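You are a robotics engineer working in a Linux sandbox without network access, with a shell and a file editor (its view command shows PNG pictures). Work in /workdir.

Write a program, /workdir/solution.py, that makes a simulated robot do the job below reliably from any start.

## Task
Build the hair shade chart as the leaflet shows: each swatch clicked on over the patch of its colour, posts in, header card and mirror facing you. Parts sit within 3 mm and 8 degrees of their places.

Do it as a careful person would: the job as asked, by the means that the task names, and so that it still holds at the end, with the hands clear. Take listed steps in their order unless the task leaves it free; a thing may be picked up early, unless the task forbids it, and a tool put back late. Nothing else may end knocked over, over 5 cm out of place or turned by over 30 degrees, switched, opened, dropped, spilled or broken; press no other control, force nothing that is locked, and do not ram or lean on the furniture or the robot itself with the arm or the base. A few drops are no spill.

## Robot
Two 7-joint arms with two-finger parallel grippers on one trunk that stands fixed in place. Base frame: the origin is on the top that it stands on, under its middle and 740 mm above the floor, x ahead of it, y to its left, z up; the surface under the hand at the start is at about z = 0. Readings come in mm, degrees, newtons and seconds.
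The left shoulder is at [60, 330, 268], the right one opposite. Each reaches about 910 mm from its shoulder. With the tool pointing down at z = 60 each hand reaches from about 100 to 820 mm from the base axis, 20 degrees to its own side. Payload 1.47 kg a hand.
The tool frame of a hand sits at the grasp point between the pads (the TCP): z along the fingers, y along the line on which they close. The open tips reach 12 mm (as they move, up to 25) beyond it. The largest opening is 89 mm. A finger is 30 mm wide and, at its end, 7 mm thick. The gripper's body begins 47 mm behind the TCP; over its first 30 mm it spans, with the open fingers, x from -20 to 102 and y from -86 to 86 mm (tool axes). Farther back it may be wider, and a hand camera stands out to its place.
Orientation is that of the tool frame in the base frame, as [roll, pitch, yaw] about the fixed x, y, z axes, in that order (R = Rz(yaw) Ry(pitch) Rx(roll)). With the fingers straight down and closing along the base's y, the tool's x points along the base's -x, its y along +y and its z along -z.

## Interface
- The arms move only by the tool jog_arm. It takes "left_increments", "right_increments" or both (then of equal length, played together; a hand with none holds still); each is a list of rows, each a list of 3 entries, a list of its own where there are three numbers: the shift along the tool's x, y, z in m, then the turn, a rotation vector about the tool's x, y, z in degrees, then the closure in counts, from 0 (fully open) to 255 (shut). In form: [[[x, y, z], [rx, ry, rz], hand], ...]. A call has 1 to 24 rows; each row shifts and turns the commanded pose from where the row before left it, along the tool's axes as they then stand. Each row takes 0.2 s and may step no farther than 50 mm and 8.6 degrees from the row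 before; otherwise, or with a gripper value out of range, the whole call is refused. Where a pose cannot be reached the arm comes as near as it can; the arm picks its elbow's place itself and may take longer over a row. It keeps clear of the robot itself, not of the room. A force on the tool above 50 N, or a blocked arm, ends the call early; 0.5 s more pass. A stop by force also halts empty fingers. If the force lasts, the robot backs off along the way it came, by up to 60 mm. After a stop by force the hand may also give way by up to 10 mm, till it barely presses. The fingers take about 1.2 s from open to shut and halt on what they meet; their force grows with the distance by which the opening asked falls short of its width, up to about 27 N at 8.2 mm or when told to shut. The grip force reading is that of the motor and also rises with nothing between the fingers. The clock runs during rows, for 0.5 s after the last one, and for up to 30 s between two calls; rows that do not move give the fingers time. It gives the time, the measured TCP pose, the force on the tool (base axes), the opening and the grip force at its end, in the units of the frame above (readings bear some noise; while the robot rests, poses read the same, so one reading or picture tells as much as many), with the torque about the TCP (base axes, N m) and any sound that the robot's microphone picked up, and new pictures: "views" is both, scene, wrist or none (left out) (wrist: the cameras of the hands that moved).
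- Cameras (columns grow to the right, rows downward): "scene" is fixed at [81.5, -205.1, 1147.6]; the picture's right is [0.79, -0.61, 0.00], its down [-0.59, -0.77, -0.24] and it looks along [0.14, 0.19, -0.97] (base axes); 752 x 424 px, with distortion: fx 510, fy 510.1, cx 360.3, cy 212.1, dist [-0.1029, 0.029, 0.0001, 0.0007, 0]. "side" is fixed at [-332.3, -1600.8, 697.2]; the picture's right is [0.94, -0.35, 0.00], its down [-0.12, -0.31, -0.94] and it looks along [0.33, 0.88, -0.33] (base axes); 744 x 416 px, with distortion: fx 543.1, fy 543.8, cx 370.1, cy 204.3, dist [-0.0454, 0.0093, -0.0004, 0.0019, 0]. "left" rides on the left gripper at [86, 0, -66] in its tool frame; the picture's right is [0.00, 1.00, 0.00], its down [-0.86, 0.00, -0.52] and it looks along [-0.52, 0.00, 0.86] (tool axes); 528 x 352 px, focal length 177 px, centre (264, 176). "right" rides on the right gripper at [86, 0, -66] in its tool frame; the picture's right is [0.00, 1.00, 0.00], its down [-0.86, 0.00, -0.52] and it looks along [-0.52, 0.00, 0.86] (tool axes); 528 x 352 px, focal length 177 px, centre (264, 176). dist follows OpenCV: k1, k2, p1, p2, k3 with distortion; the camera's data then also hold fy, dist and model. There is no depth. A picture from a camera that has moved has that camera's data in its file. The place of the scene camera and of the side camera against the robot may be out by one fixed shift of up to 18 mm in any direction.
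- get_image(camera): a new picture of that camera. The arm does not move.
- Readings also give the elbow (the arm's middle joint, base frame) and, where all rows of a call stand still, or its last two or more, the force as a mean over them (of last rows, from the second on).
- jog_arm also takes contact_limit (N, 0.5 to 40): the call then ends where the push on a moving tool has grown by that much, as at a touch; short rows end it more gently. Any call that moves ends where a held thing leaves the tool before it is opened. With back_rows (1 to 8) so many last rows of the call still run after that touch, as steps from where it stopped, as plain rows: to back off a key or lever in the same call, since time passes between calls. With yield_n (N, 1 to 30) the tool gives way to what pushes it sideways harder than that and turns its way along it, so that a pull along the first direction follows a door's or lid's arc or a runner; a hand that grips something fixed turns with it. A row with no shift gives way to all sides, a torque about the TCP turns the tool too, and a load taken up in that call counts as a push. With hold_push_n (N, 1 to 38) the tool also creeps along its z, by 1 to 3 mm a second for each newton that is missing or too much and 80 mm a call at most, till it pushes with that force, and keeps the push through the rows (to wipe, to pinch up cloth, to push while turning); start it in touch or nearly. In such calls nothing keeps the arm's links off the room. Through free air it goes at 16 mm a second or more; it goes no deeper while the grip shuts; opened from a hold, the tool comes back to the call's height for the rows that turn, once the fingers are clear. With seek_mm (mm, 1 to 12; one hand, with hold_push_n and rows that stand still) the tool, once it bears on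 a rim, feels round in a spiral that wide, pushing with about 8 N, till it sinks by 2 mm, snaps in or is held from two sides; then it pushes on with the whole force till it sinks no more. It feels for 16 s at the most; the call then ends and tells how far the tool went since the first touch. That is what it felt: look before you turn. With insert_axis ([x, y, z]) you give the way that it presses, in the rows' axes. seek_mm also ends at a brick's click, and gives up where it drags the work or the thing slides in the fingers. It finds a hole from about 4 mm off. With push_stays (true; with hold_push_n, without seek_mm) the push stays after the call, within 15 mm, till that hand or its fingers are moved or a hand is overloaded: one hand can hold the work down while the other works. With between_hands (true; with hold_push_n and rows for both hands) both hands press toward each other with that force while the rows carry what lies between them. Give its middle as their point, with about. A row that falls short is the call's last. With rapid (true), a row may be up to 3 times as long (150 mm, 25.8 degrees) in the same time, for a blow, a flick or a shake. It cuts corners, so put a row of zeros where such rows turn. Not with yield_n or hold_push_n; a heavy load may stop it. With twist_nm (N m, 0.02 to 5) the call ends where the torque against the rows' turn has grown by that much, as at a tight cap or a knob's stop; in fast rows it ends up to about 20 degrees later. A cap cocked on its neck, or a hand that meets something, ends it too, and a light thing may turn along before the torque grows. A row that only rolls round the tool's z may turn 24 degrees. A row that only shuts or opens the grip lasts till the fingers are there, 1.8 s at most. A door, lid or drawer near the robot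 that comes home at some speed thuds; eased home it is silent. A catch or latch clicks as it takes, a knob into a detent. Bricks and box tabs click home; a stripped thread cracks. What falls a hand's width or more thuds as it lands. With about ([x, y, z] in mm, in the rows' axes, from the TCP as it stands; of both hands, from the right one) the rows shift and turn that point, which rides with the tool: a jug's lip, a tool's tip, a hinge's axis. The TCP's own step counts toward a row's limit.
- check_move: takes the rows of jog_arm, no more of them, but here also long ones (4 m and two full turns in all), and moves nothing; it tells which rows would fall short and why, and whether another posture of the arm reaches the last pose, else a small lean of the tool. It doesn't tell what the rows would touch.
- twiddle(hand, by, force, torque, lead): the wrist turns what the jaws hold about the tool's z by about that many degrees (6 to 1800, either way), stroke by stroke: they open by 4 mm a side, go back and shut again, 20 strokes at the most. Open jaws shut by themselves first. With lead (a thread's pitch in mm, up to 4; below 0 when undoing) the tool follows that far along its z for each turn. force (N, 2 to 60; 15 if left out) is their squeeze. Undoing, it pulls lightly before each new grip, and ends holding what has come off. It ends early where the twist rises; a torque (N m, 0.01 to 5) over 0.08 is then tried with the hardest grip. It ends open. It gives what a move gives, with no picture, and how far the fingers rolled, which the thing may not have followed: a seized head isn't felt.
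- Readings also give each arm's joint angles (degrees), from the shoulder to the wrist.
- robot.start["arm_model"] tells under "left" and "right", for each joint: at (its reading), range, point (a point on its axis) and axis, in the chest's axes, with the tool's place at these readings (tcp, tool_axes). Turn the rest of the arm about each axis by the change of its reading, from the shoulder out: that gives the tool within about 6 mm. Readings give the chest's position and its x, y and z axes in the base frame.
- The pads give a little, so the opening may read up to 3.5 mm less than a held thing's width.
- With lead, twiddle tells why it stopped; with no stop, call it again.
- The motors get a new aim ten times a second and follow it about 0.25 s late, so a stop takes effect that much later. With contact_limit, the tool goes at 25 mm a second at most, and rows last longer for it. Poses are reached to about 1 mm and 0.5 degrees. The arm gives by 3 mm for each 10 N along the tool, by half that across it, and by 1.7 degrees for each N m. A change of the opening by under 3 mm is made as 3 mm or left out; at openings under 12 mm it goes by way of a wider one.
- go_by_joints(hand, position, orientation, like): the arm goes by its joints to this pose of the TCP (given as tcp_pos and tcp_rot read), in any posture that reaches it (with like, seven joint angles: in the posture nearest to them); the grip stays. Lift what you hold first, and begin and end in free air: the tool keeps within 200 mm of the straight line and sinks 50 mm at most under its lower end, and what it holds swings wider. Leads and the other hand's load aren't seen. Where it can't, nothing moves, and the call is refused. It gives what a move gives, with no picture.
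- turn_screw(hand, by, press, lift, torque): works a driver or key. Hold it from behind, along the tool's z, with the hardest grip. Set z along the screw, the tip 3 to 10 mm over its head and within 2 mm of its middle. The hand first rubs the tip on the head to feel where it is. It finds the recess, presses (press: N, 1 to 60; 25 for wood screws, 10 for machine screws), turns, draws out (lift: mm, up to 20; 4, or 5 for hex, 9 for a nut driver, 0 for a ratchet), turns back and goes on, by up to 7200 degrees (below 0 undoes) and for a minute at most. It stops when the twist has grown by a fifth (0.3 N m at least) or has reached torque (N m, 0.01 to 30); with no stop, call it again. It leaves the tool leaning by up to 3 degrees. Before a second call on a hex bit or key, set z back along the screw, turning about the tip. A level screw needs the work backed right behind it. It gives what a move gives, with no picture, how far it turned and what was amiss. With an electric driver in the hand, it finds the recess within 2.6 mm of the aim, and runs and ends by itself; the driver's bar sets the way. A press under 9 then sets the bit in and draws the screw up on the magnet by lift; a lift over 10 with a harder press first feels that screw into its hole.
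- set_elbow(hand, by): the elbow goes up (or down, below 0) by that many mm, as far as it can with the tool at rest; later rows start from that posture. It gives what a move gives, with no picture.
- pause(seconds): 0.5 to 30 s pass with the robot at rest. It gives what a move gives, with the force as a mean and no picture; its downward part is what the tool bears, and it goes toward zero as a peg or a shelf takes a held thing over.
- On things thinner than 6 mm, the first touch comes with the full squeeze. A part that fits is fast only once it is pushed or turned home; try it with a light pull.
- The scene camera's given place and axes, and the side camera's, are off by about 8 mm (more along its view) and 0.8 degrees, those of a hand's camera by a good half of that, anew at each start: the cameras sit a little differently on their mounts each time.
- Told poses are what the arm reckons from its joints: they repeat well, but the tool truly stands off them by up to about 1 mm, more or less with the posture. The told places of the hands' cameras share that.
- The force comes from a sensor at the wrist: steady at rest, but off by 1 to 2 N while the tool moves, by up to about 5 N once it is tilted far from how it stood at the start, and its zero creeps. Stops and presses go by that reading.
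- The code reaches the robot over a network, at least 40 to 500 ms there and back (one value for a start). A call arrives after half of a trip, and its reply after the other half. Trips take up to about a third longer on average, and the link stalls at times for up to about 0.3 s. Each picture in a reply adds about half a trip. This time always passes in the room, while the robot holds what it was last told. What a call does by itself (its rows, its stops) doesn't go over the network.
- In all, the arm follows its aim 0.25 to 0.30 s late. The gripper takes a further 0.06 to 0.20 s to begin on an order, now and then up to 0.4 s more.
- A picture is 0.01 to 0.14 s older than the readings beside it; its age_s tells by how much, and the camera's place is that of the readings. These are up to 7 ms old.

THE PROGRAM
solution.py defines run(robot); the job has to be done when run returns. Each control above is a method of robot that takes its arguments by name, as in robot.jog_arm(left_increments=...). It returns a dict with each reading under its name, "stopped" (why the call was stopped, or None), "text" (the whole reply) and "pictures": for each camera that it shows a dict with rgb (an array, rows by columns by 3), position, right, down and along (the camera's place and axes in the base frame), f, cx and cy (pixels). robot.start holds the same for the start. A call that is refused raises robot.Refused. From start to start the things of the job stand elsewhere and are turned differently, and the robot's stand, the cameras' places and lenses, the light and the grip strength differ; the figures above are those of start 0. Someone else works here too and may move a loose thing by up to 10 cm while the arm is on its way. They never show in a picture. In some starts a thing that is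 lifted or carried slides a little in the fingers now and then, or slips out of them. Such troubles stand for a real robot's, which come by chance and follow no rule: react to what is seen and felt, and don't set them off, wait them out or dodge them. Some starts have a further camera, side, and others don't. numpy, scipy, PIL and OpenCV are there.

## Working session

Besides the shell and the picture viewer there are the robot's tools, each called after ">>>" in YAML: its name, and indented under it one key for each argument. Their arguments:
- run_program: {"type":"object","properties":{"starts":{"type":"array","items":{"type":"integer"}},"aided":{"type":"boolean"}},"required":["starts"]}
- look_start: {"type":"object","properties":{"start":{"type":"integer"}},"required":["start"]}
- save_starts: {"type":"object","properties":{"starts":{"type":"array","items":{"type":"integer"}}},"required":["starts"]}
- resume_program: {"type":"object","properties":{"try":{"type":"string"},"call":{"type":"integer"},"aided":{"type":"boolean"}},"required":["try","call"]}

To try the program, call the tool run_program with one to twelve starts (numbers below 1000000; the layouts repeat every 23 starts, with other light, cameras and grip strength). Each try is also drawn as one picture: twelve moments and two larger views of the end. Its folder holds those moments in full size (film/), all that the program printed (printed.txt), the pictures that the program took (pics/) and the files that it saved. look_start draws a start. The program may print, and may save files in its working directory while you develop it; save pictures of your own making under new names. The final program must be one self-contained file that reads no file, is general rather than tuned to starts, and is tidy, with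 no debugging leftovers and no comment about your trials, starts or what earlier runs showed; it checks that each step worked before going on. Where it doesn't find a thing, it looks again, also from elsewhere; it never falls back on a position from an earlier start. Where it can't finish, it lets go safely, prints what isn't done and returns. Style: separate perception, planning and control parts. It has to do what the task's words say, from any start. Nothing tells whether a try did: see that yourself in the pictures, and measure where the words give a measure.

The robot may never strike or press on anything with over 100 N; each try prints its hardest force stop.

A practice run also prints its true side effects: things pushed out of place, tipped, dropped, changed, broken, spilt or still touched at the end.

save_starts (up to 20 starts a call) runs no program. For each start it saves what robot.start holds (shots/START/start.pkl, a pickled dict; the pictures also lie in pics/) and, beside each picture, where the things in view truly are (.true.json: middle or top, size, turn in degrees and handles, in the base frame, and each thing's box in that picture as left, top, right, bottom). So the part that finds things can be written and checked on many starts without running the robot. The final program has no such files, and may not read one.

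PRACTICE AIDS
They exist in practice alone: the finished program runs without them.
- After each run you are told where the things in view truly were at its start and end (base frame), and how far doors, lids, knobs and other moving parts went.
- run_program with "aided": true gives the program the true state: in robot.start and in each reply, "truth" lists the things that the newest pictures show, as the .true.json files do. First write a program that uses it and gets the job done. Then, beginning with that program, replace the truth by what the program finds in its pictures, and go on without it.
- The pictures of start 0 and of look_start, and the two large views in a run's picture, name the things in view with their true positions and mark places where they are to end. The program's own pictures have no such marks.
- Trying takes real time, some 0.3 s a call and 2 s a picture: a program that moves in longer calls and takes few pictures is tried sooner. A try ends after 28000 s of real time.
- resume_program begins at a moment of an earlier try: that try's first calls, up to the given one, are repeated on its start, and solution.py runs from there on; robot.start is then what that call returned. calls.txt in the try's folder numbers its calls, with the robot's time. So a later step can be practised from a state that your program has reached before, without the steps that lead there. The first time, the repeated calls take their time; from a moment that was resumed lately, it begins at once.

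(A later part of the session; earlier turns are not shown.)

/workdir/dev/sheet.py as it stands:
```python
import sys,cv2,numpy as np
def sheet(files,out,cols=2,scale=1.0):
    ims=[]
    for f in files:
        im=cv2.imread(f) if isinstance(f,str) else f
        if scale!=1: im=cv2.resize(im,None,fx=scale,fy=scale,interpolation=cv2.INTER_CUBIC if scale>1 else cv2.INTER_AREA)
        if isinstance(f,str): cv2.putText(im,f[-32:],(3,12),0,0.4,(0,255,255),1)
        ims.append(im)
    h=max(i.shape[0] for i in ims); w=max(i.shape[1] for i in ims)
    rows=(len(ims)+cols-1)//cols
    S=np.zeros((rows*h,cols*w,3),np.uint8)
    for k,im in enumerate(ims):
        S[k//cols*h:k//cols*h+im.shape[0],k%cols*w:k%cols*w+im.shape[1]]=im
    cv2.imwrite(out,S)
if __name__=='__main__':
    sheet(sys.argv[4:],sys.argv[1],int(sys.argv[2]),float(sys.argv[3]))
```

View /workdir/v/a.png

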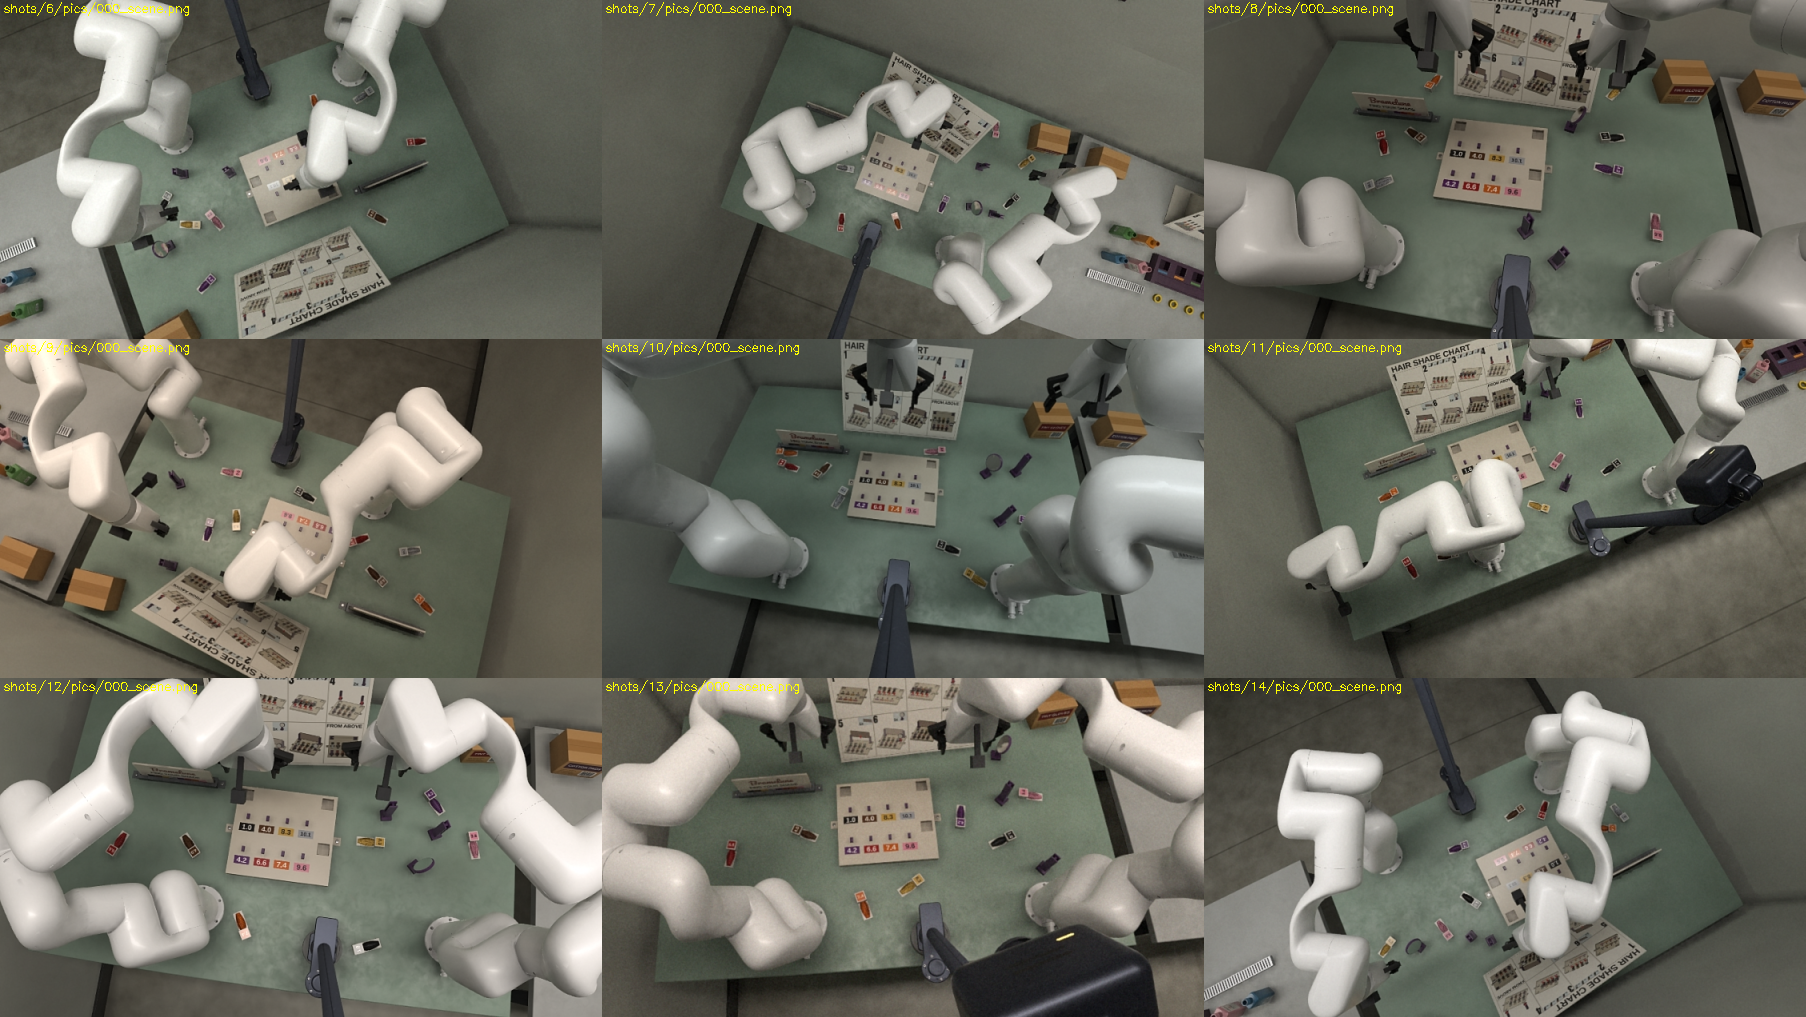

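View /workdir/v/b.png

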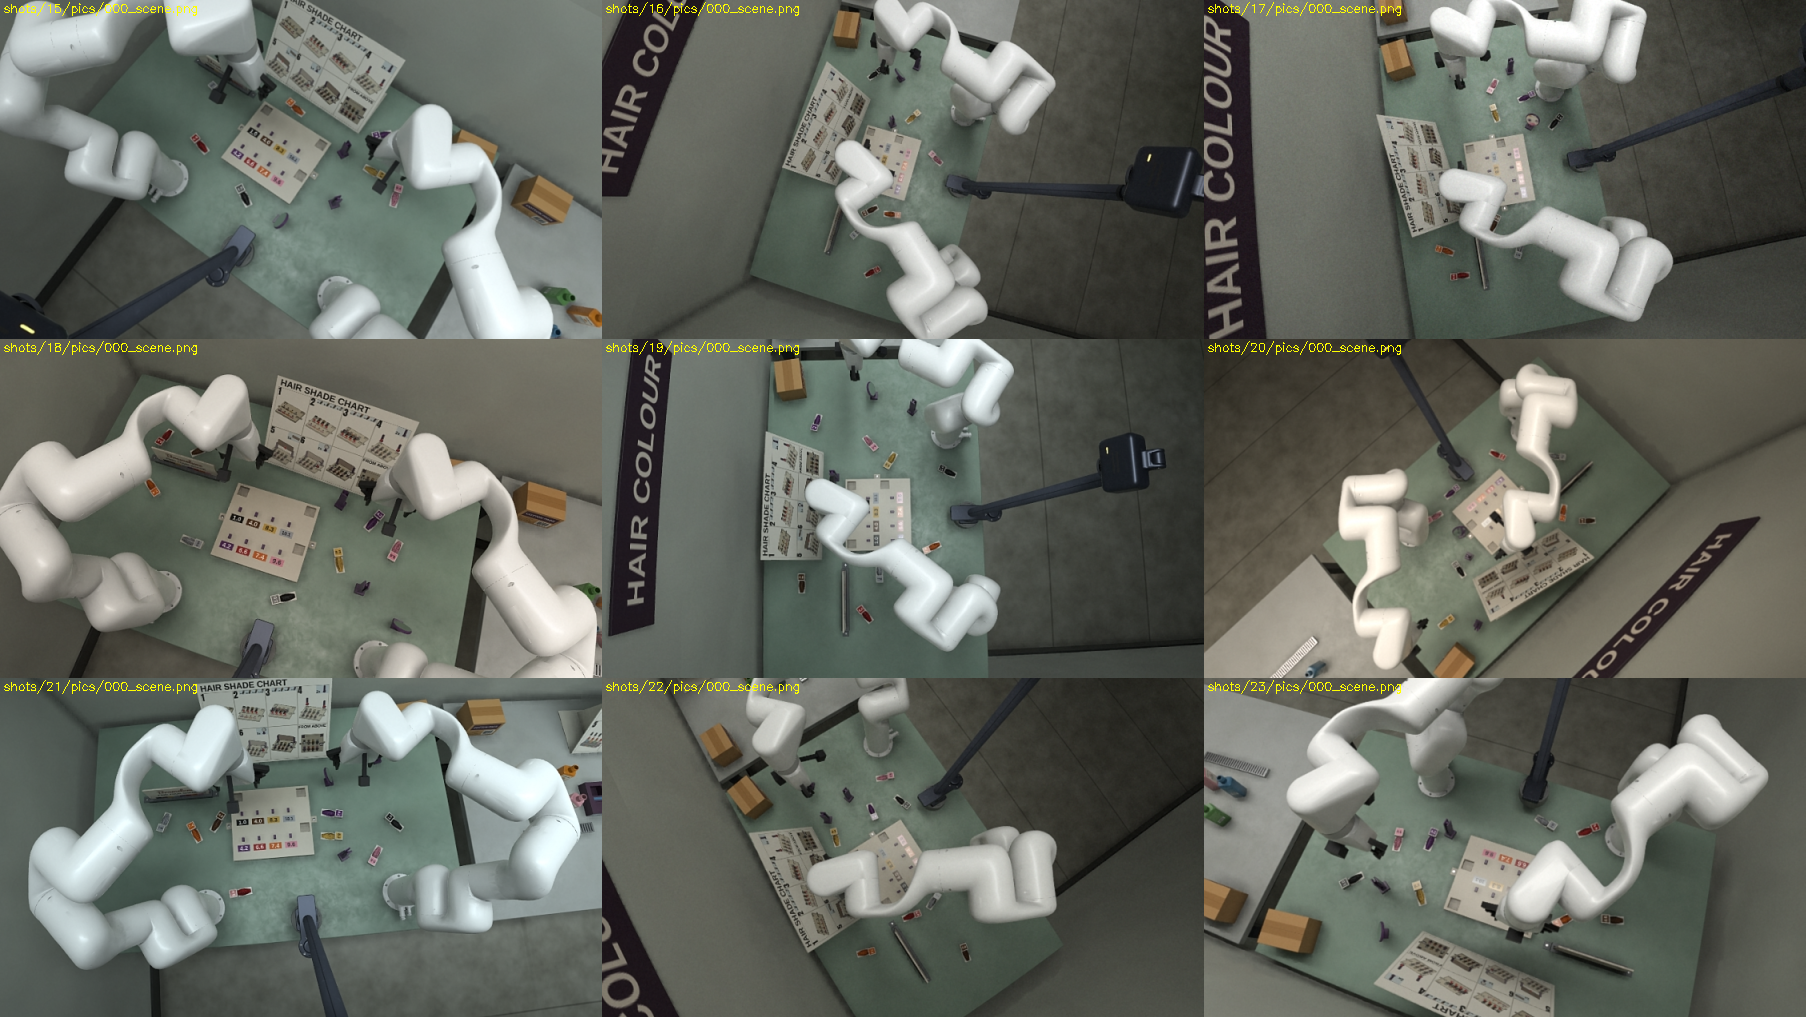

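>>> look_start:
  start: 8

```text
clock: 0.0
left_tcp_pos: [351.9, 171.6, 343.1]
left_tcp_rot: [-180.0, 0.0, 180.0]
left_force: [0.0, 0.0, 0.0]
left_wrist_torque: [0.0, 0.0, 0.0]
left_gripper_width: 88.8
left_grip_force: 0.0
left_joint angles: [61.7, -31.9, -24.3, 124.3, -12.6, 85.4, -138.2]
left_elbow: [24.8, 441.1, 542.0]
right_tcp_pos: [442.1, -136.3, 254.0]
right_tcp_rot: [180.0, 0.0, 180.0]
right_force: [0.0, 0.0, 0.0]
right_wrist_torque: [0.0, 0.0, 0.0]
right_gripper_width: 88.8
right_grip_force: 0.0
right_joint angles: [52.7, -9.7, -24.3, 122.1, -4.3, 66.8, -149.6]
right_elbow: [76.0, -345.0, 565.2]
chest position: [0.0, 0.1, 267.9]
chest axes: [[1.0, 0.0, 0.0], [0.0, 1.0, 0.0], [0.0, 0.0, 1.0]]
head pan, tilt: [8.6, 62.1]
pictures: runs/003_start8/pics/000_scene.png, runs/003_start8/pics/000_right.png, runs/003_start8/pics/000_left.png, runs/003_start8/pics/000_side.png
```

```bash
cd /workdir; python3 dev/sheet.py v/a.png 1 2 runs/003_start8/pics/000_scene.png  runs/003_start8/pics/000_side.png; python3 - <<'E'
import pickle
for s in range(25):
    d=pickle.load(open(f'/workdir/shots/{s}/start.pkl','rb'))
    print(s,[k for k in d if 'head' in k],d.get('head pan, tilt'),{c:(p['rgb'].shape[:2],p['f'],p.get('model'),p.get('dist') if c!='side' else None) for c,p in d['pictures'].items() if c!='side'})
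E
```

```text
0 [] None {'scene': ((424, 752), 510.0, 'radial', array([-1.029e-01,  2.900e-02,  1.000e-04,  7.000e-04,  0.000e+00])), 'right': ((352, 528), 177.1, None, None), 'left': ((352, 528), 177.1, None, None)}
1 [] None {'scene': ((424, 752), 538.0, 'radial', array([-1.029e-01,  2.900e-02,  1.000e-04,  7.000e-04,  0.000e+00])), 'right': ((352, 528), 177.1, None, None), 'left': ((352, 528), 177.1, None, None)}
2 [] None {'scene': ((424, 752), 305.4, 'radial', array([-1.029e-01,  2.900e-02,  1.000e-04,  7.000e-04,  0.000e+00])), 'right': ((352, 528), 177.1, None, None), 'left': ((352, 528), 177.1, None, None)}
3 [] None {'scene': ((424, 752), 538.0, 'radial', array([-1.029e-01,  2.900e-02,  1.000e-04,  7.000e-04,  0.000e+00])), 'right': ((352, 528), 177.1, None, None), 'left': ((352, 528), 177.1, None, None)}
4 [] None {'scene': ((424, 752), 491.2, 'radial', array([-1.029e-01,  2.900e-02,  1.000e-04,  7.000e-04,  0.000e+00])), 'right': ((352, 528), 177.1, None, None), 'left': ((352, 528), 177.1, None, None)}
5 [] None {'scene': ((424, 752), 538.0, 'radial', array([-1.029e-01,  2.900e-02,  1.000e-04,  7.000e-04,  0.000e+00])), 'right': ((352, 528), 177.1, None, None), 'left': ((352, 528), 177.1, None, None)}
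6 [] None {'scene': ((424, 752), 425.1, 'radial', array([-1.029e-01,  2.900e-02,  1.000e-04,  7.000e-04,  0.000e+00])), 'right': ((352, 528), 177.1, None, None), 'left': ((352, 528), 177.1, None, None)}
7 [] None {'scene': ((424, 752), 365.6, 'radial', array([-1.029e-01,  2.900e-02,  1.000e-04,  7.000e-04,  0.000e+00])), 'right': ((352, 528), 177.1, None, None), 'left': ((352, 528), 177.1, None, None)}
8 ['head pan, tilt'] [8.6, 62.1] {'scene': ((424, 752), 393.2, 'radial', array([-1.029e-01,  2.900e-02,  1.000e-04,  7.000e-04,  0.000e+00])), 'right': ((352, 528), 177.1, None, None), 'left': ((352, 528), 177.1, None, None)}
9 [] None {'scene': ((424, 752), 439.3, 'radial', array([-1.029e-01,  2.900e-02,  1.000e-04,  7.000e-04,  0.000e+00])), 'right': ((352, 528), 177.1, None, None), 'left': ((352, 528), 177.1, None, None)}
10 ['head pan, tilt'] [6.7, 64.9] {'scene': ((424, 752), 322.7, 'radial', array([-1.029e-01,  2.900e-02,  1.000e-04,  7.000e-04,  0.000e+00])), 'right': ((352, 528), 177.1, None, None), 'left': ((352, 528), 177.1, None, None)}
11 [] None {'scene': ((424, 752), 526.8, 'radial', array([-1.029e-01,  2.900e-02,  1.000e-04,  7.000e-04,  0.000e+00])), 'right': ((352, 528), 177.1, None, None), 'left': ((352, 528), 177.1, None, None)}
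12 [] None {'scene': ((424, 752), 538.0, 'radial', array([-1.029e-01,  2.900e-02,  1.000e-04,  7.000e-04,  0.000e+00])), 'right': ((352, 528), 177.1, None, None), 'left': ((352, 528), 177.1, None, None)}
13 [] None {'scene': ((424, 752), 497.3, 'radial', array([-1.029e-01,  2.900e-02,  1.000e-04,  7.000e-04,  0.000e+00])), 'right': ((352, 528), 177.1, None, None), 'left': ((352, 528), 177.1, None, None)}
14 [] None {'scene': ((424, 752), 420.9, 'radial', array([-1.029e-01,  2.900e-02,  1.000e-04,  7.000e-04,  0.000e+00])), 'right': ((352, 528), 177.1, None, None), 'left': ((352, 528), 177.1, None, None)}
15 [] None {'scene': ((424, 752), 417.5, 'radial', array([-1.029e-01,  2.900e-02,  1.000e-04,  7.000e-04,  0.000e+00])), 'right': ((352, 528), 177.1, None, None), 'left': ((352, 528), 177.1, None, None)}
16 [] None {'scene': ((424, 752), 344.2, 'radial', array([-1.029e-01,  2.900e-02,  1.000e-04,  7.000e-04,  0.000e+00])), 'right': ((352, 528), 177.1, None, None), 'left': ((352, 528), 177.1, None, None)}
17 [] None {'scene': ((424, 752), 348.9, 'radial', array([-1.029e-01,  2.900e-02,  1.000e-04,  7.000e-04,  0.000e+00])), 'right': ((352, 528), 177.1, None, None), 'left': ((352, 528), 177.1, None, None)}
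18 [] None {'scene': ((424, 752), 473.5, 'radial', array([-1.029e-01,  2.900e-02,  1.000e-04,  7.000e-04,  0.000e+00])), 'right': ((352, 528), 177.1, None, None), 'left': ((352, 528), 177.1, None, None)}
19 [] None {'scene': ((424, 752), 476.2, 'radial', array([-1.029e-01,  2.900e-02,  1.000e-04,  7.000e-04,  0.000e+00])), 'right': ((352, 528), 177.1, None, None), 'left': ((352, 528), 177.1, None, None)}
20 [] None {'scene': ((424, 752), 438.3, 'radial', array([-1.029e-01,  2.900e-02,  1.000e-04,  7.000e-04,  0.000e+00])), 'right': ((352, 528), 177.1, None, None), 'left': ((352, 528), 177.1, None, None)}
21 [] None {'scene': ((424, 752), 412.7, 'radial', array([-1.029e-01,  2.900e-02,  1.000e-04,  7.000e-04,  0.000e+00])), 'right': ((352, 528), 177.1, None, None), 'left': ((352, 528), 177.1, None, None)}
22 [] None {'scene': ((424, 752), 355.0, 'radial', array([-1.029e-01,  2.900e-02,  1.000e-04,  7.000e-04,  0.000e+00])), 'right': ((352, 528), 177.1, None, None), 'left': ((352, 528), 177.1, None, None)}
23 [] None {'scene': ((424, 752), 445.5, 'radial', array([-1.029e-01,  2.900e-02,  1.000e-04,  7.000e-04,  0.000e+00])), 'right': ((352, 528), 177.1, None, None), 'left': ((352, 528), 177.1, None, None)}
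24 [] None {'scene': ((424, 752), 476.8, 'radial', array([-1.029e-01,  2.900e-02,  1.000e-04,  7.000e-04,  0.000e+00])), 'right': ((352, 528), 177.1, None, None), 'left': ((352, 528), 177.1, None, None)}
```

View /workdir/v/a.png

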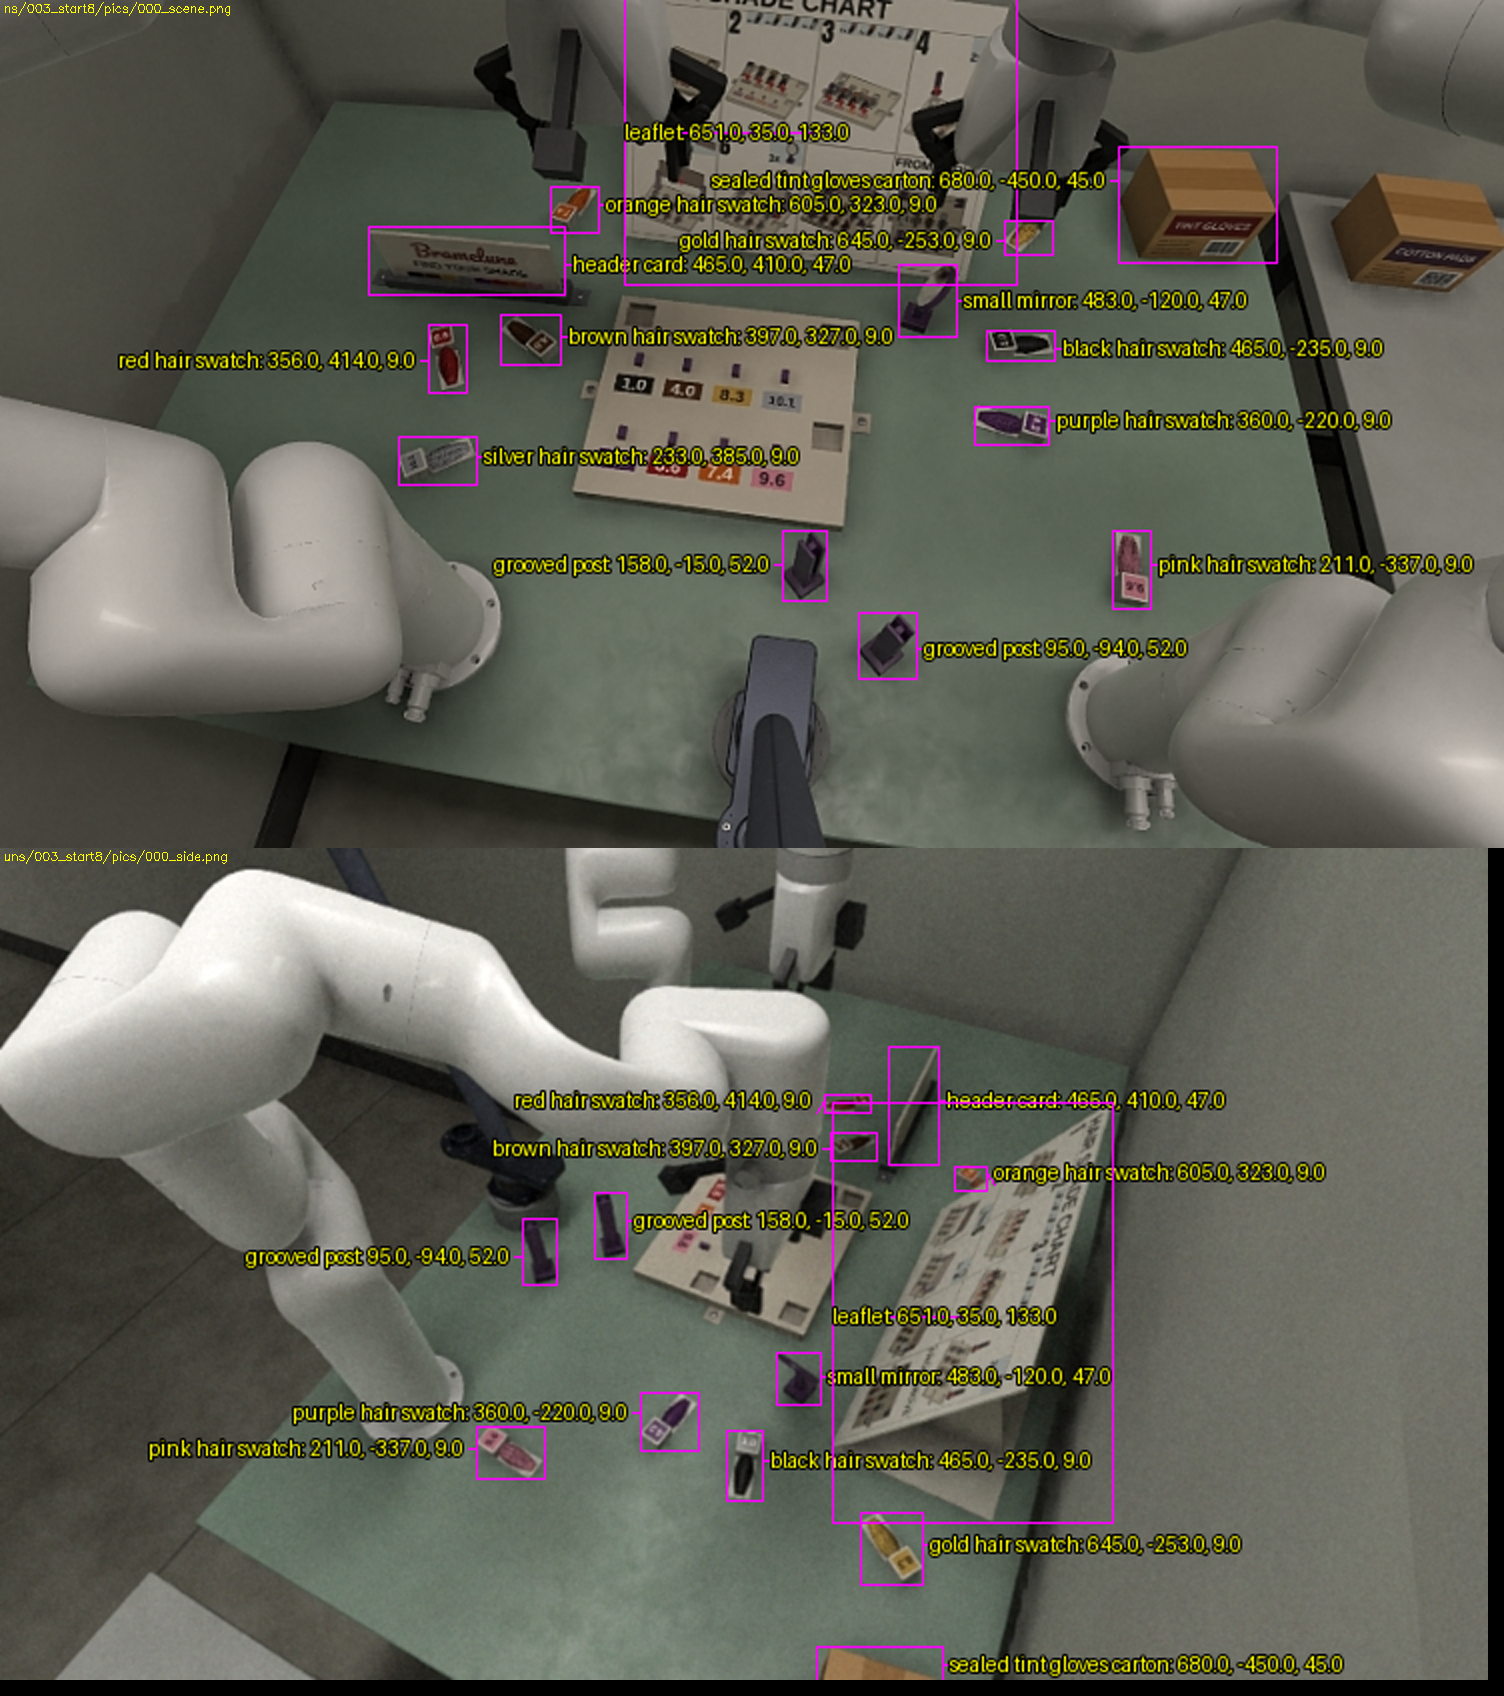

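```bash
cd /workdir; cat > dev/base0.py <<'E'
import numpy as np, pickle, cv2
from scipy.spatial.transform import Rotation as Rot

def down(yaw):
    """tool down; yaw 0 => camera on the -x side, fingers closing along y"""
    return Rot.from_euler('z', yaw, degrees=True).as_matrix() @ np.diag([-1., 1., -1.])

class Arm:
    def __init__(s, robot, side, st):
        s.r, s.side, s.st = robot, side, st
        s.grip = 0
    def pose(s):
        d = s.st['last']
        return np.array(d[s.side+'_tcp_pos'], float), Rot.from_euler('xyz', d[s.side+'_tcp_rot'], degrees=True).as_matrix()
    def rows(s, p, R, step=45., turn=8.):
        p0, R0 = s.pose()
        rv = Rot.from_matrix(R0.T @ R).as_rotvec(degrees=True)
        n = int(max(1, np.ceil(np.linalg.norm(p-p0)/step), np.ceil(np.linalg.norm(rv)/turn)))
        out = []
        for k in range(n):
            Rk = R0 @ Rot.from_rotvec(rv*k/n, degrees=True).as_matrix()
            out.append([(Rk.T @ (p-p0)/n/1000).tolist(), (rv/n).tolist(), int(s.grip)])
        return out
    def jog(s, rows, **kw):
        d = s.r.jog_arm(**{s.side+'_increments': rows}, **kw)
        s.st['last'] = d
        return d
    def move(s, p, R=None, step=45., **kw):
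        p = np.array(p, float)
        if R is None: R = s.pose()[1]
        rows = s.rows(p, R, step)
        while len(rows) > 24:
            s.jog(rows[:24]); rows = rows[24:]
        d = s.jog(rows, **kw)
        q, Q = s.pose()
        print(s.side, 'move', p.round(1), 'err', (q-p).round(1), Rot.from_matrix(Q@R.T).as_rotvec(degrees=True).round(1), 'F', d[s.side+'_force'], d['stopped'], d[s.side+'_joint angles'])
        return d
    def set_grip(s, g, **kw):
        s.grip = g
        return s.jog([[[0,0,0],[0,0,0],int(g)]], **kw)
E
cat > dev/geo.py <<'E'
import numpy as np, json, cv2
def load(path):
    c=json.load(open(path.replace('.png','.json')))
    for k in('position','right','down','along'): c[k]=np.array(c[k],float)
    c['rgb']=cv2.imread(path)[:,:,::-1].copy()
    return c
def ray(c,u,v):
    return c['along']+c['right']*(u-c['cx'])/c['f']+c['down']*(v-c['cy'])/c['f']
def onz(c,u,v,z):
    r=ray(c,u,v); return c['position']+r*(z-c['position'][2])/r[2]
def proj(c,P):
    d=np.asarray(P,float)-c['position']
    w=d@c['along']; x=d@c['right']/w; y=d@c['down']/w
    if 'dist' in c:
        k1,k2,p1,p2,k3=c['dist']; r2=x*x+y*y; g=1+k1*r2+k2*r2*r2+k3*r2**3
        x,y=x*g+2*p1*x*y+p2*(r2+2*x*x),y*g+p1*(r2+2*y*y)+2*p2*x*y
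    return np.stack([c['cx']+c['f']*x,c['cy']+c.get('fy',c['f'])*y],-1)
def rect(c,o,ex,ey,w,h,res):
    xs=(np.arange(int(w*res))+.5)/res; ys=(np.arange(int(h*res))+.5)/res
    P=np.asarray(o,float)+xs[None,:,None]*np.asarray(ex,float)+ys[:,None,None]*np.asarray(ey,float)
    uv=proj(c,P).astype(np.float32)
    return cv2.remap(c['rgb'][:,:,::-1],uv[...,0]-.5,uv[...,1]-.5,cv2.INTER_CUBIC)
E
python3 - <<'E'
import sys; sys.path.insert(0,'dev')
from geo import *
c=load('shots/0/pics/000_left.png')
for u,v in[(344,441),(892,466)]: print(onz(c,u/2.5,v/2.5,3))
for u,v in[(341,339),(778,339)]: print(onz(c,u/2.5,v/2.5,12))
E
cat dev/base0.py > solution.py; cat >> solution.py <<'E'

def run(robot):
    st = {'last': robot.start}
    L = Arm(robot, 'left', st); Rr = Arm(robot, 'right', st)
    print([t for t in robot.start['truth']])
    Rr.move([400,-450,300])
    yaw = Rot.from_euler('z', -3, degrees=True).as_matrix()
    # leaflet: assumed to lean 30 deg back from upright
    tilt = 27
    up = yaw @ np.array([np.sin(np.radians(tilt)), 0, np.cos(np.radians(tilt))])
    n = yaw @ np.array([-np.cos(np.radians(tilt)), 0, np.sin(np.radians(tilt))])
    side = yaw @ np.array([0,1,0.])
    o = np.array([556, 25, 0.])
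    R = yaw @ Rot.from_euler('y', -25, degrees=True).as_matrix() @ down(0)
    for s_, a in [(150,290),(50,290),(-50,290),(-150,290),(-150,200),(-50,200),(50,200),(150,200)]:
        p = o + up*a + side*s_ + n*75
        L.move(p, R, views='wrist')
E
```

```text
[ 546.11348021 -184.71480801    3.        ]
[568.70295029 236.24839597   3.        ]
[ 463.88113451 -150.90192396   12.        ]
[463.7223631  130.44639526  12.        ]
```

>>> run_program:
  starts: [0]
  aided: true

```text
start 0: the program ran to its end; ended at 17 s after 9 calls; force stops 0; side effects: none; picture: runs/004_start0/film.png
truly, at the start (base frame, mm): grooved post middle [225.0, -215.0, 52.0], turned -11.0 degrees; grooved post middle [461.0, -350.0, 52.0], turned -124.0 degrees; header card middle [465.0, 310.0, 47.0], turned -90.0 degrees; small mirror middle [589.0, -289.0, 47.0], turned 21.0 degrees; black hair swatch middle [472.0, -456.0, 9.0], turned -130.0 degrees; brown hair swatch middle [329.0, 352.0, 9.0], turned -166.0 degrees; gold hair swatch middle [441.0, -236.0, 9.0], turned 128.0 degrees; silver hair swatch middle [88.0, 68.0, 9.0], turned -16.0 degrees; purple hair swatch middle [266.0, -268.0, 9.0], turned 89.0 degrees; red hair swatch middle [70.0, 209.0, 9.0], turned 39.0 degrees; orange hair swatch middle [377.0, 209.0, 9.0], turned -136.0 degrees; pink hair swatch middle [300.0, -369.0, 9.0], turned 99.0 degrees; leaflet middle [652.0, 20.0, 133.0], turned -93.0 degrees; sealed tint gloves carton middle [680.0, -550.0, 45.0], turned -82.0 degrees
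truly, at the end (base frame, mm): grooved post middle [225.0, -215.0, 52.0], turned -11.0 degrees; grooved post middle [461.0, -350.0, 52.0], turned -124.0 degrees; header card middle [465.0, 310.0, 47.0], turned -90.0 degrees; small mirror middle [589.0, -289.0, 47.0], turned 21.0 degrees; black hair swatch middle [472.0, -456.0, 9.0], turned -130.0 degrees; brown hair swatch middle [329.0, 352.0, 9.0], turned -166.0 degrees; gold hair swatch middle [441.0, -236.0, 9.0], turned 128.0 degrees; silver hair swatch middle [88.0, 68.0, 9.0], turned -16.0 degrees; purple hair swatch middle [266.0, -268.0, 9.0], turned 89.0 degrees; red hair swatch middle [70.0, 209.0, 9.0], turned 39.0 degrees; orange hair swatch middle [377.0, 209.0, 9.0], turned -136.0 degrees; pink hair swatch middle [300.0, -369.0, 9.0], turned 99.0 degrees; leaflet middle [652.0, 20.0, 133.0], turned -93.0 degrees; sealed tint gloves carton middle [680.0, -550.0, 45.0], turned -82.0 degrees
tre': [329.0, 352.0, 9.0], 'size': [26.0, 75.0, 18.0], 'yaw': -166.0, 'tilt': 0, 'foot_top_z': [0.0, 18.0]}, {'name': 'gold hair swatch', 'centre': [441.0, -236.0, 9.0], 'size': [26.0, 75.0, 18.0], 'yaw': 128.0, 'tilt': 0, 'foot_top_z': [0.0, 18.0]}, {'name': 'silver hair swatch', 'centre': [88.0, 68.0, 9.0], 'size': [26.0, 75.0, 18.0], 'yaw': -16.0, 'tilt': 0, 'foot_top_z': [0.0, 18.0]}, {'name': 'purple hair swatch', 'centre': [266.0, -268.0, 9.0], 'size': [26.0, 75.0, 18.0], 'yaw': 89.0, 'tilt': 0, 'foot_top_z': [0.0, 18.0]}, {'name': 'red hair swatch', 'centre': [70.0, 209.0, 9.0], 'size': [26.0, 75.0, 18.0], 'yaw': 39.0, 'tilt': 0, 'foot_top_z': [0.0, 18.0]}, {'name': 'orange hair swatch', 'centre': [377.0, 209.0, 9.0], 'size': [26.0, 75.0, 18.0], 'yaw': -136.0, 'tilt': 0, 'foot_top_z': [0.0, 18.0]}, {'name': 'pink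 hair swatch', 'centre': [300.0, -369.0, 9.0], 'size': [26.0, 75.0, 18.0], 'yaw': 99.0, 'tilt': 0, 'foot_top_z': [0.0, 18.0]}, {'name': 'leaflet', 'centre': [652.0, 20.0, 133.0], 'size': [420.0, 193.0, 265.0], 'yaw': -93.0, 'tilt': 0, 'foot_top_z': [0.0, 265.0]}, {'name': 'sealed tint gloves carton', 'centre': [680.0, -550.0, 45.0], 'size': [130.0, 100.0, 90.0], 'yaw': -82.0, 'tilt': 0, 'foot_top_z': [0.0, 90.0]}]
right move [ 400. -450.  300.] err [-0.3 -0.6 -0.2] [ 0.1 -0.1  0. ] F [-0.2, 0.0, -0.2] None [57.6, -50.2, -52.9, 124.7, -37.7, 90.7, -163.4]
left move [628.6 171.4 292.4] err [-0.4  0.1  0.2] [0.1 0.2 0.1] F [-0.2, -0.2, -0.1] None [17.8, 4.6, -0.5, 109.5, -9.0, 42.1, -160.3]
left move [623.4  71.5 292.4] err [ 0.6  0.8 -0.2] [-0.3 -0.2  0.1] F [-0.3, -0.1, 0.0] None [23.9, 11.0, 3.6, 101.3, -14.9, 45.4, -147.2]
left move [618.1 -28.3 292.4] err [-1.4  0.4 -0. ] [ 0.4 -0.  -0. ] F [-0.1, 0.0, -0.2] None [31.5, 21.0, 6.3, 86.7, -20.4, 53.1, -136.6]
left move [ 612.9 -128.2  292.4] err [0.7 0.1 1.3] [-0.5 -0.1 -0.1] F [-0.1, -0.2, 0.1] None [39.4, 35.9, 7.6, 63.6, -23.2, 62.8, -130.7]
left move [ 572.1 -126.   212.3] err [-0.6 -0.4 -0.6] [ 0.2 -0.  -0.1] F [-0.1, 0.0, -0.1] None [42.8, 30.6, 4.3, 84.7, -25.6, 49.0, -122.7]
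left move [577.3 -26.2 212.3] err [-0.3  0.2 -0.6] [ 0.1 -0.  -0.1] F [-0.1, -0.1, -0.2] None [34.4, 18.0, 4.0, 103.9, -24.4, 39.8, -128.8]
left move [582.6  73.7 212.3] err [ 0.  -1.   1.3] [ 0.1 -0.  -0.2] F [-0.3, 0.2, 0.2] None [25.9, 8.7, 2.8, 117.1, -20.3, 33.0, -139.6]
left move [587.8 173.5 212.3] err [-0.7  0.9 -1.3] [-0.2  0.2  0. ] F [0.2, -0.3, -0.1] None [18.0, 2.3, -0.4, 126.2, -12.6, 28.0, -155.5]
```

```bash
cd /workdir; ls runs/004_start0 runs/004_start0/pics; cat runs/004_start0/calls.txt | cut -c1-200; python3 - <<'E'
import sys,glob; sys.path.insert(0,'dev')
from geo import *
from sheet import sheet
fs=sorted(glob.glob('runs/004_start0/pics/*left.png'))[1:]
ims=[cv2.imread(f)[::-1,::-1].copy() for f in fs]
sheet(ims[:4],'v/a.png',2,1.5)
E
```

```text
runs/004_start0:
calls.txt
film
film.png
pics
printed.txt
solution.py

runs/004_start0/pics:
000_left.json
000_left.png
000_right.json
000_right.png
000_scene.json
000_scene.png
000_side.json
000_side.png
002_left.json
002_left.png
003_left.json
003_left.png
005_left.json
005_left.png
006_left.json
006_left.png
007_left.json
007_left.png
009_left.json
009_left.png
010_left.json
010_left.png
011_left.json
011_left.png
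1 1.3 s jog_arm
2 3.9 s jog_arm
3 6.1 s jog_arm
4 7.6 s jog_arm
5 9.8 s jog_arm
6 12.1 s jog_arm
7 13.7 s jog_arm
8 15.1 s jog_arm
9 16.6 s jog_arm
```

View /workdir/v/a.png

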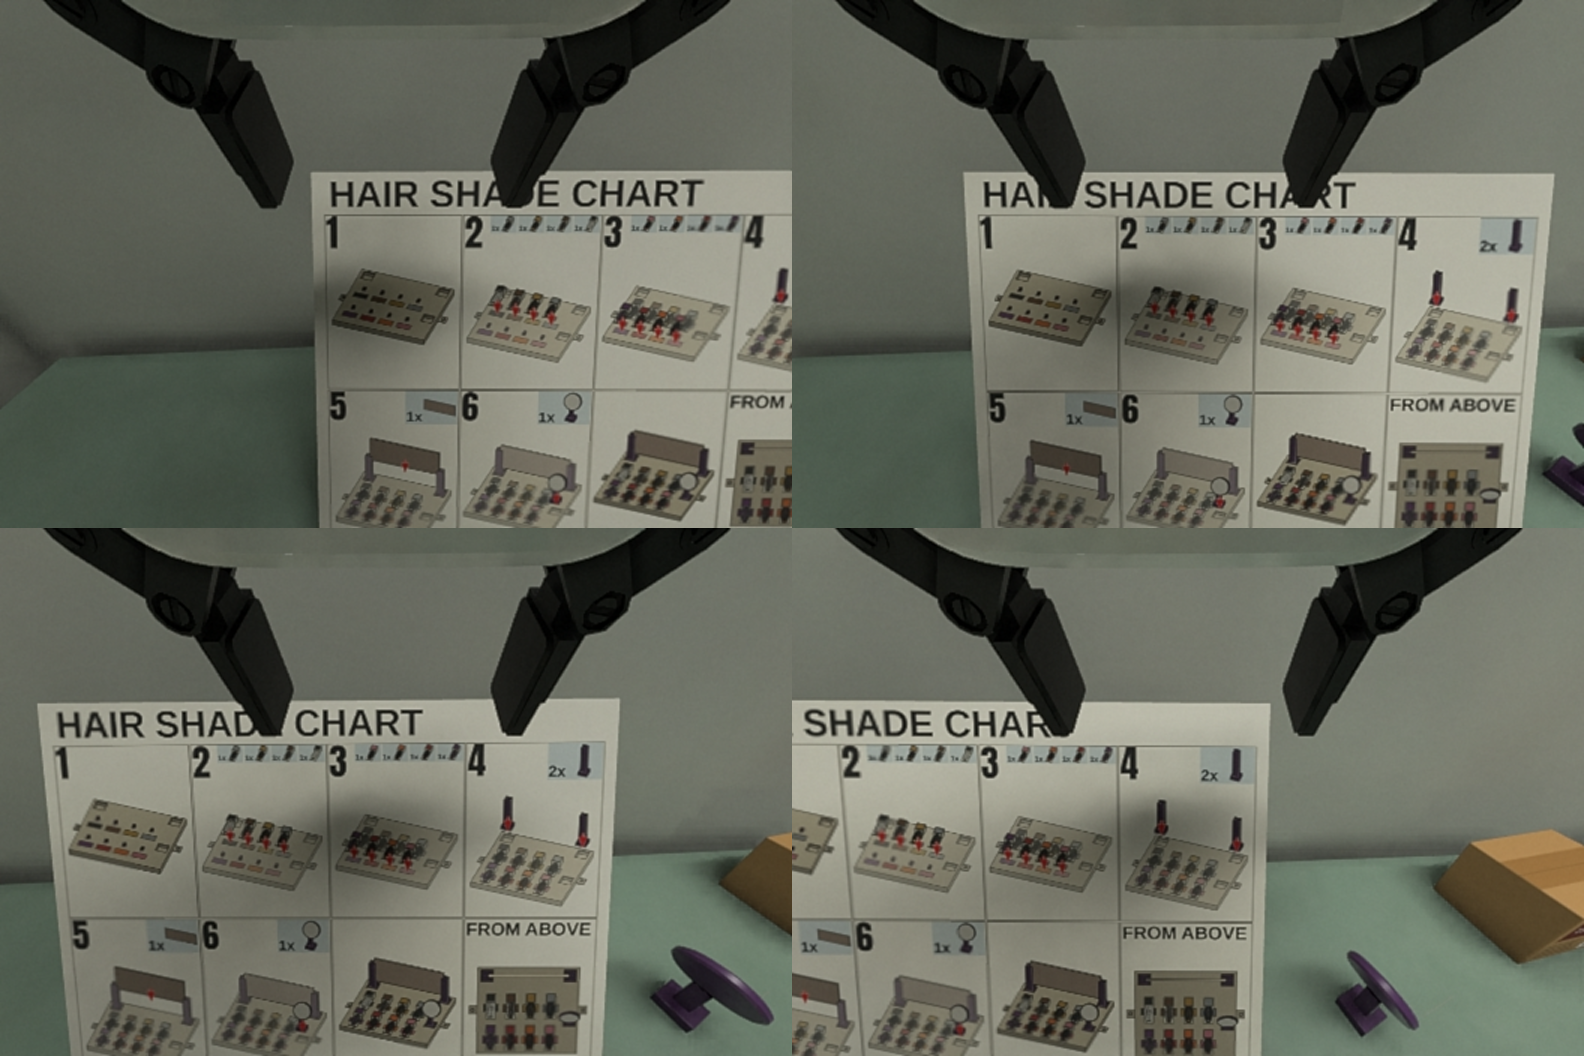

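```bash
cd /workdir; python3 - <<'E'
import sys,glob; sys.path.insert(0,'dev')
from geo import *
from sheet import sheet
fs=sorted(glob.glob('runs/004_start0/pics/*left.png'))[1:]
im=cv2.imread(fs[4])[::-1,::-1].copy()
im2=cv2.imread(fs[6])[::-1,::-1].copy()
sheet([im[60:340,40:380],im2[60:340,140:480]],'v/a.png',2,2.8)
E
```

```text
(no output)
```

View /workdir/v/a.png

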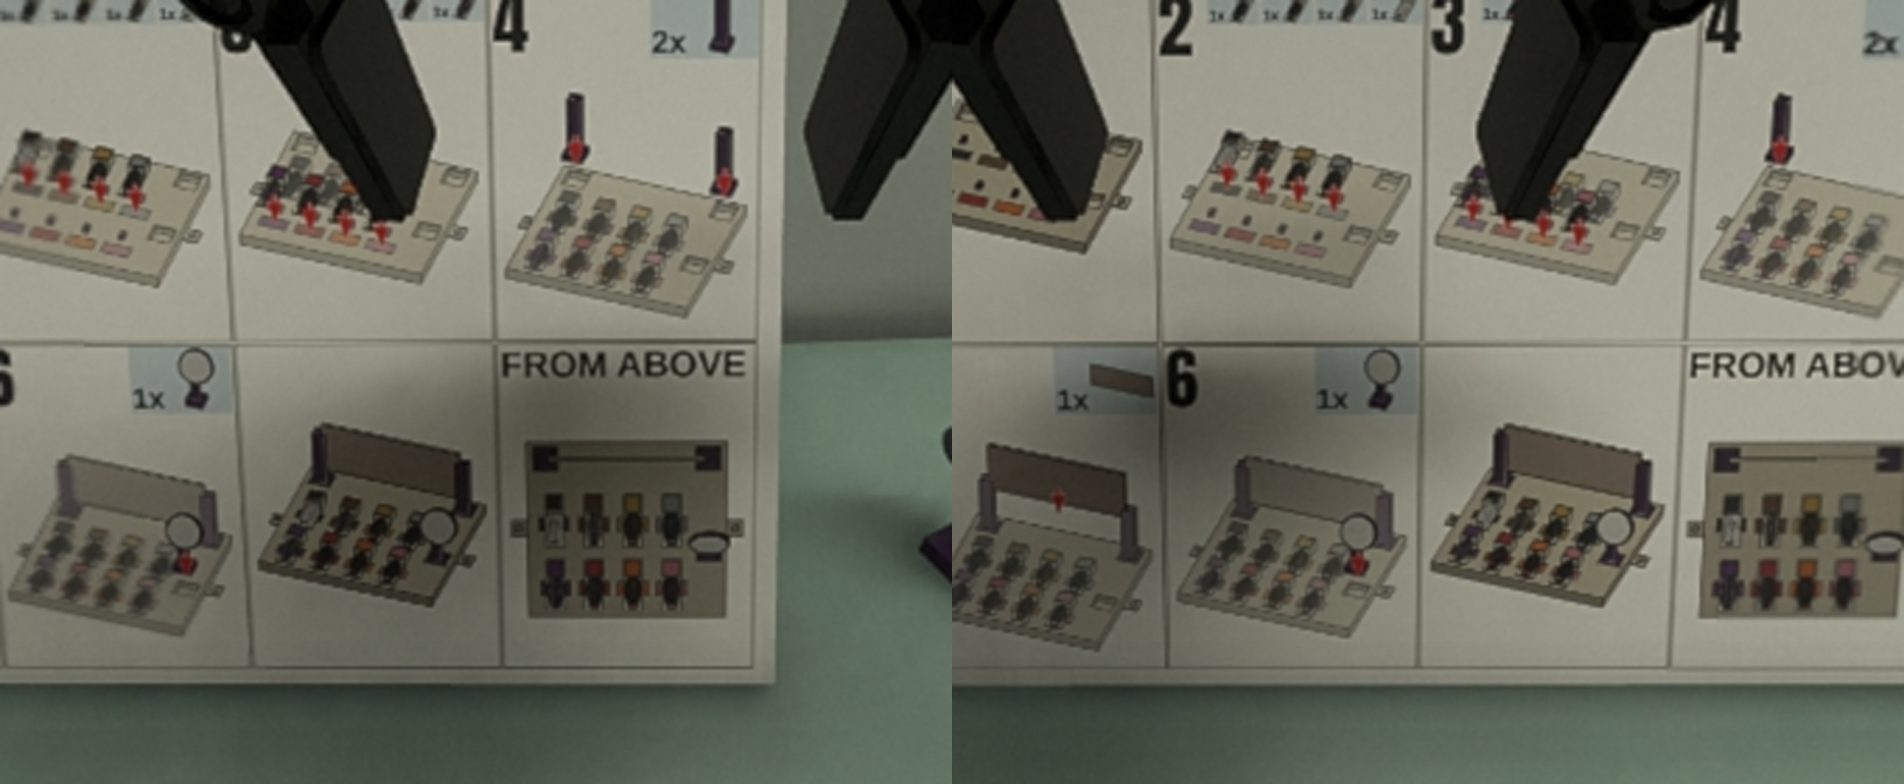

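```bash
cd /workdir; cat dev/base0.py > solution.py; cat >> solution.py <<'E'

def view(A, target, yaw, back, z, tilt=0):
    R = Rot.from_euler('z', yaw, degrees=True).as_matrix() @ Rot.from_euler('y', -tilt, degrees=True).as_matrix() @ down(0)
    cam = np.array([target[0]-back*np.cos(np.radians(yaw)), target[1]-back*np.sin(np.radians(yaw)), z])
    A.move(cam - R@np.array([86,0,-66.]), R, views='wrist')

def run(robot):
    st = {'last': robot.start}
    L = Arm(robot, 'left', st); Rr = Arm(robot, 'right', st)
    Rr.move([400,-450,300])
    # board
    for t,yaw,back,z,tilt in [((335,-10),0,60,300,0),((335,-10),0,0,220,-25),((400,60),0,20,130,-10),((400,-80),0,20,130,-10),((270,-80),0,20,130,-10),((270,60),0,20,130,-10),((270,0),0,100,120,0),((335,0),-90,100,220,0),((335,0),-90,150,120,0),
            ((465,310),0,110,190,0),((465,310),0,180,110,20),((465,310),0,150,230,0),((465,310),0,0,230,-10),((465,200),0,20,230,0),((465,200),60,80,200,0),((377,209),44,0,200,0),((377,209),44,0,120,-10),((377,209),44,70,110,0),((377,209),44,70,200,0),((377,209),-46,70,200,0),((377,209),-46,70,110,0)]:
        view(L,t,yaw,back,z,tilt)
    L.move([300,300,250],down(0))
    for g in (50,100,150,180,210,240,255):
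        d=L.set_grip(g,views='wrist'); print(g,d['left_gripper_width'],d['left_grip_force'],d['clock'])
    for g in (255,210,180,150,100,0):
        L.move([250,400,45],down(0)); d=L.set_grip(g)
        d=L.move([250,400,5],down(0),step=2,contact_limit=2)
        print('touch',g,d['left_gripper_width'],d['left_tcp_pos'],d['left_force'],d['stopped'])
    L.move([300,400,250],down(0))
    post=(461,-350)
    for yaw,back,z,tilt in [(56,0,205,-5),(56,70,195,0),(56,150,190,0),(-34,150,200,0),(-34,70,195,0),(11,100,195,0)]:
        view(Rr,post,yaw,back,z,tilt)
    m=(589,-289)
    for yaw,back,z,tilt in [(21,0,200,-5),(21,70,195,0),(21,150,200,0),(66,100,195,0),(111,60,195,0),(111,130,170,0)]:
        view(Rr,m,yaw,back,z,tilt)
E
```

```text
(no output)
```

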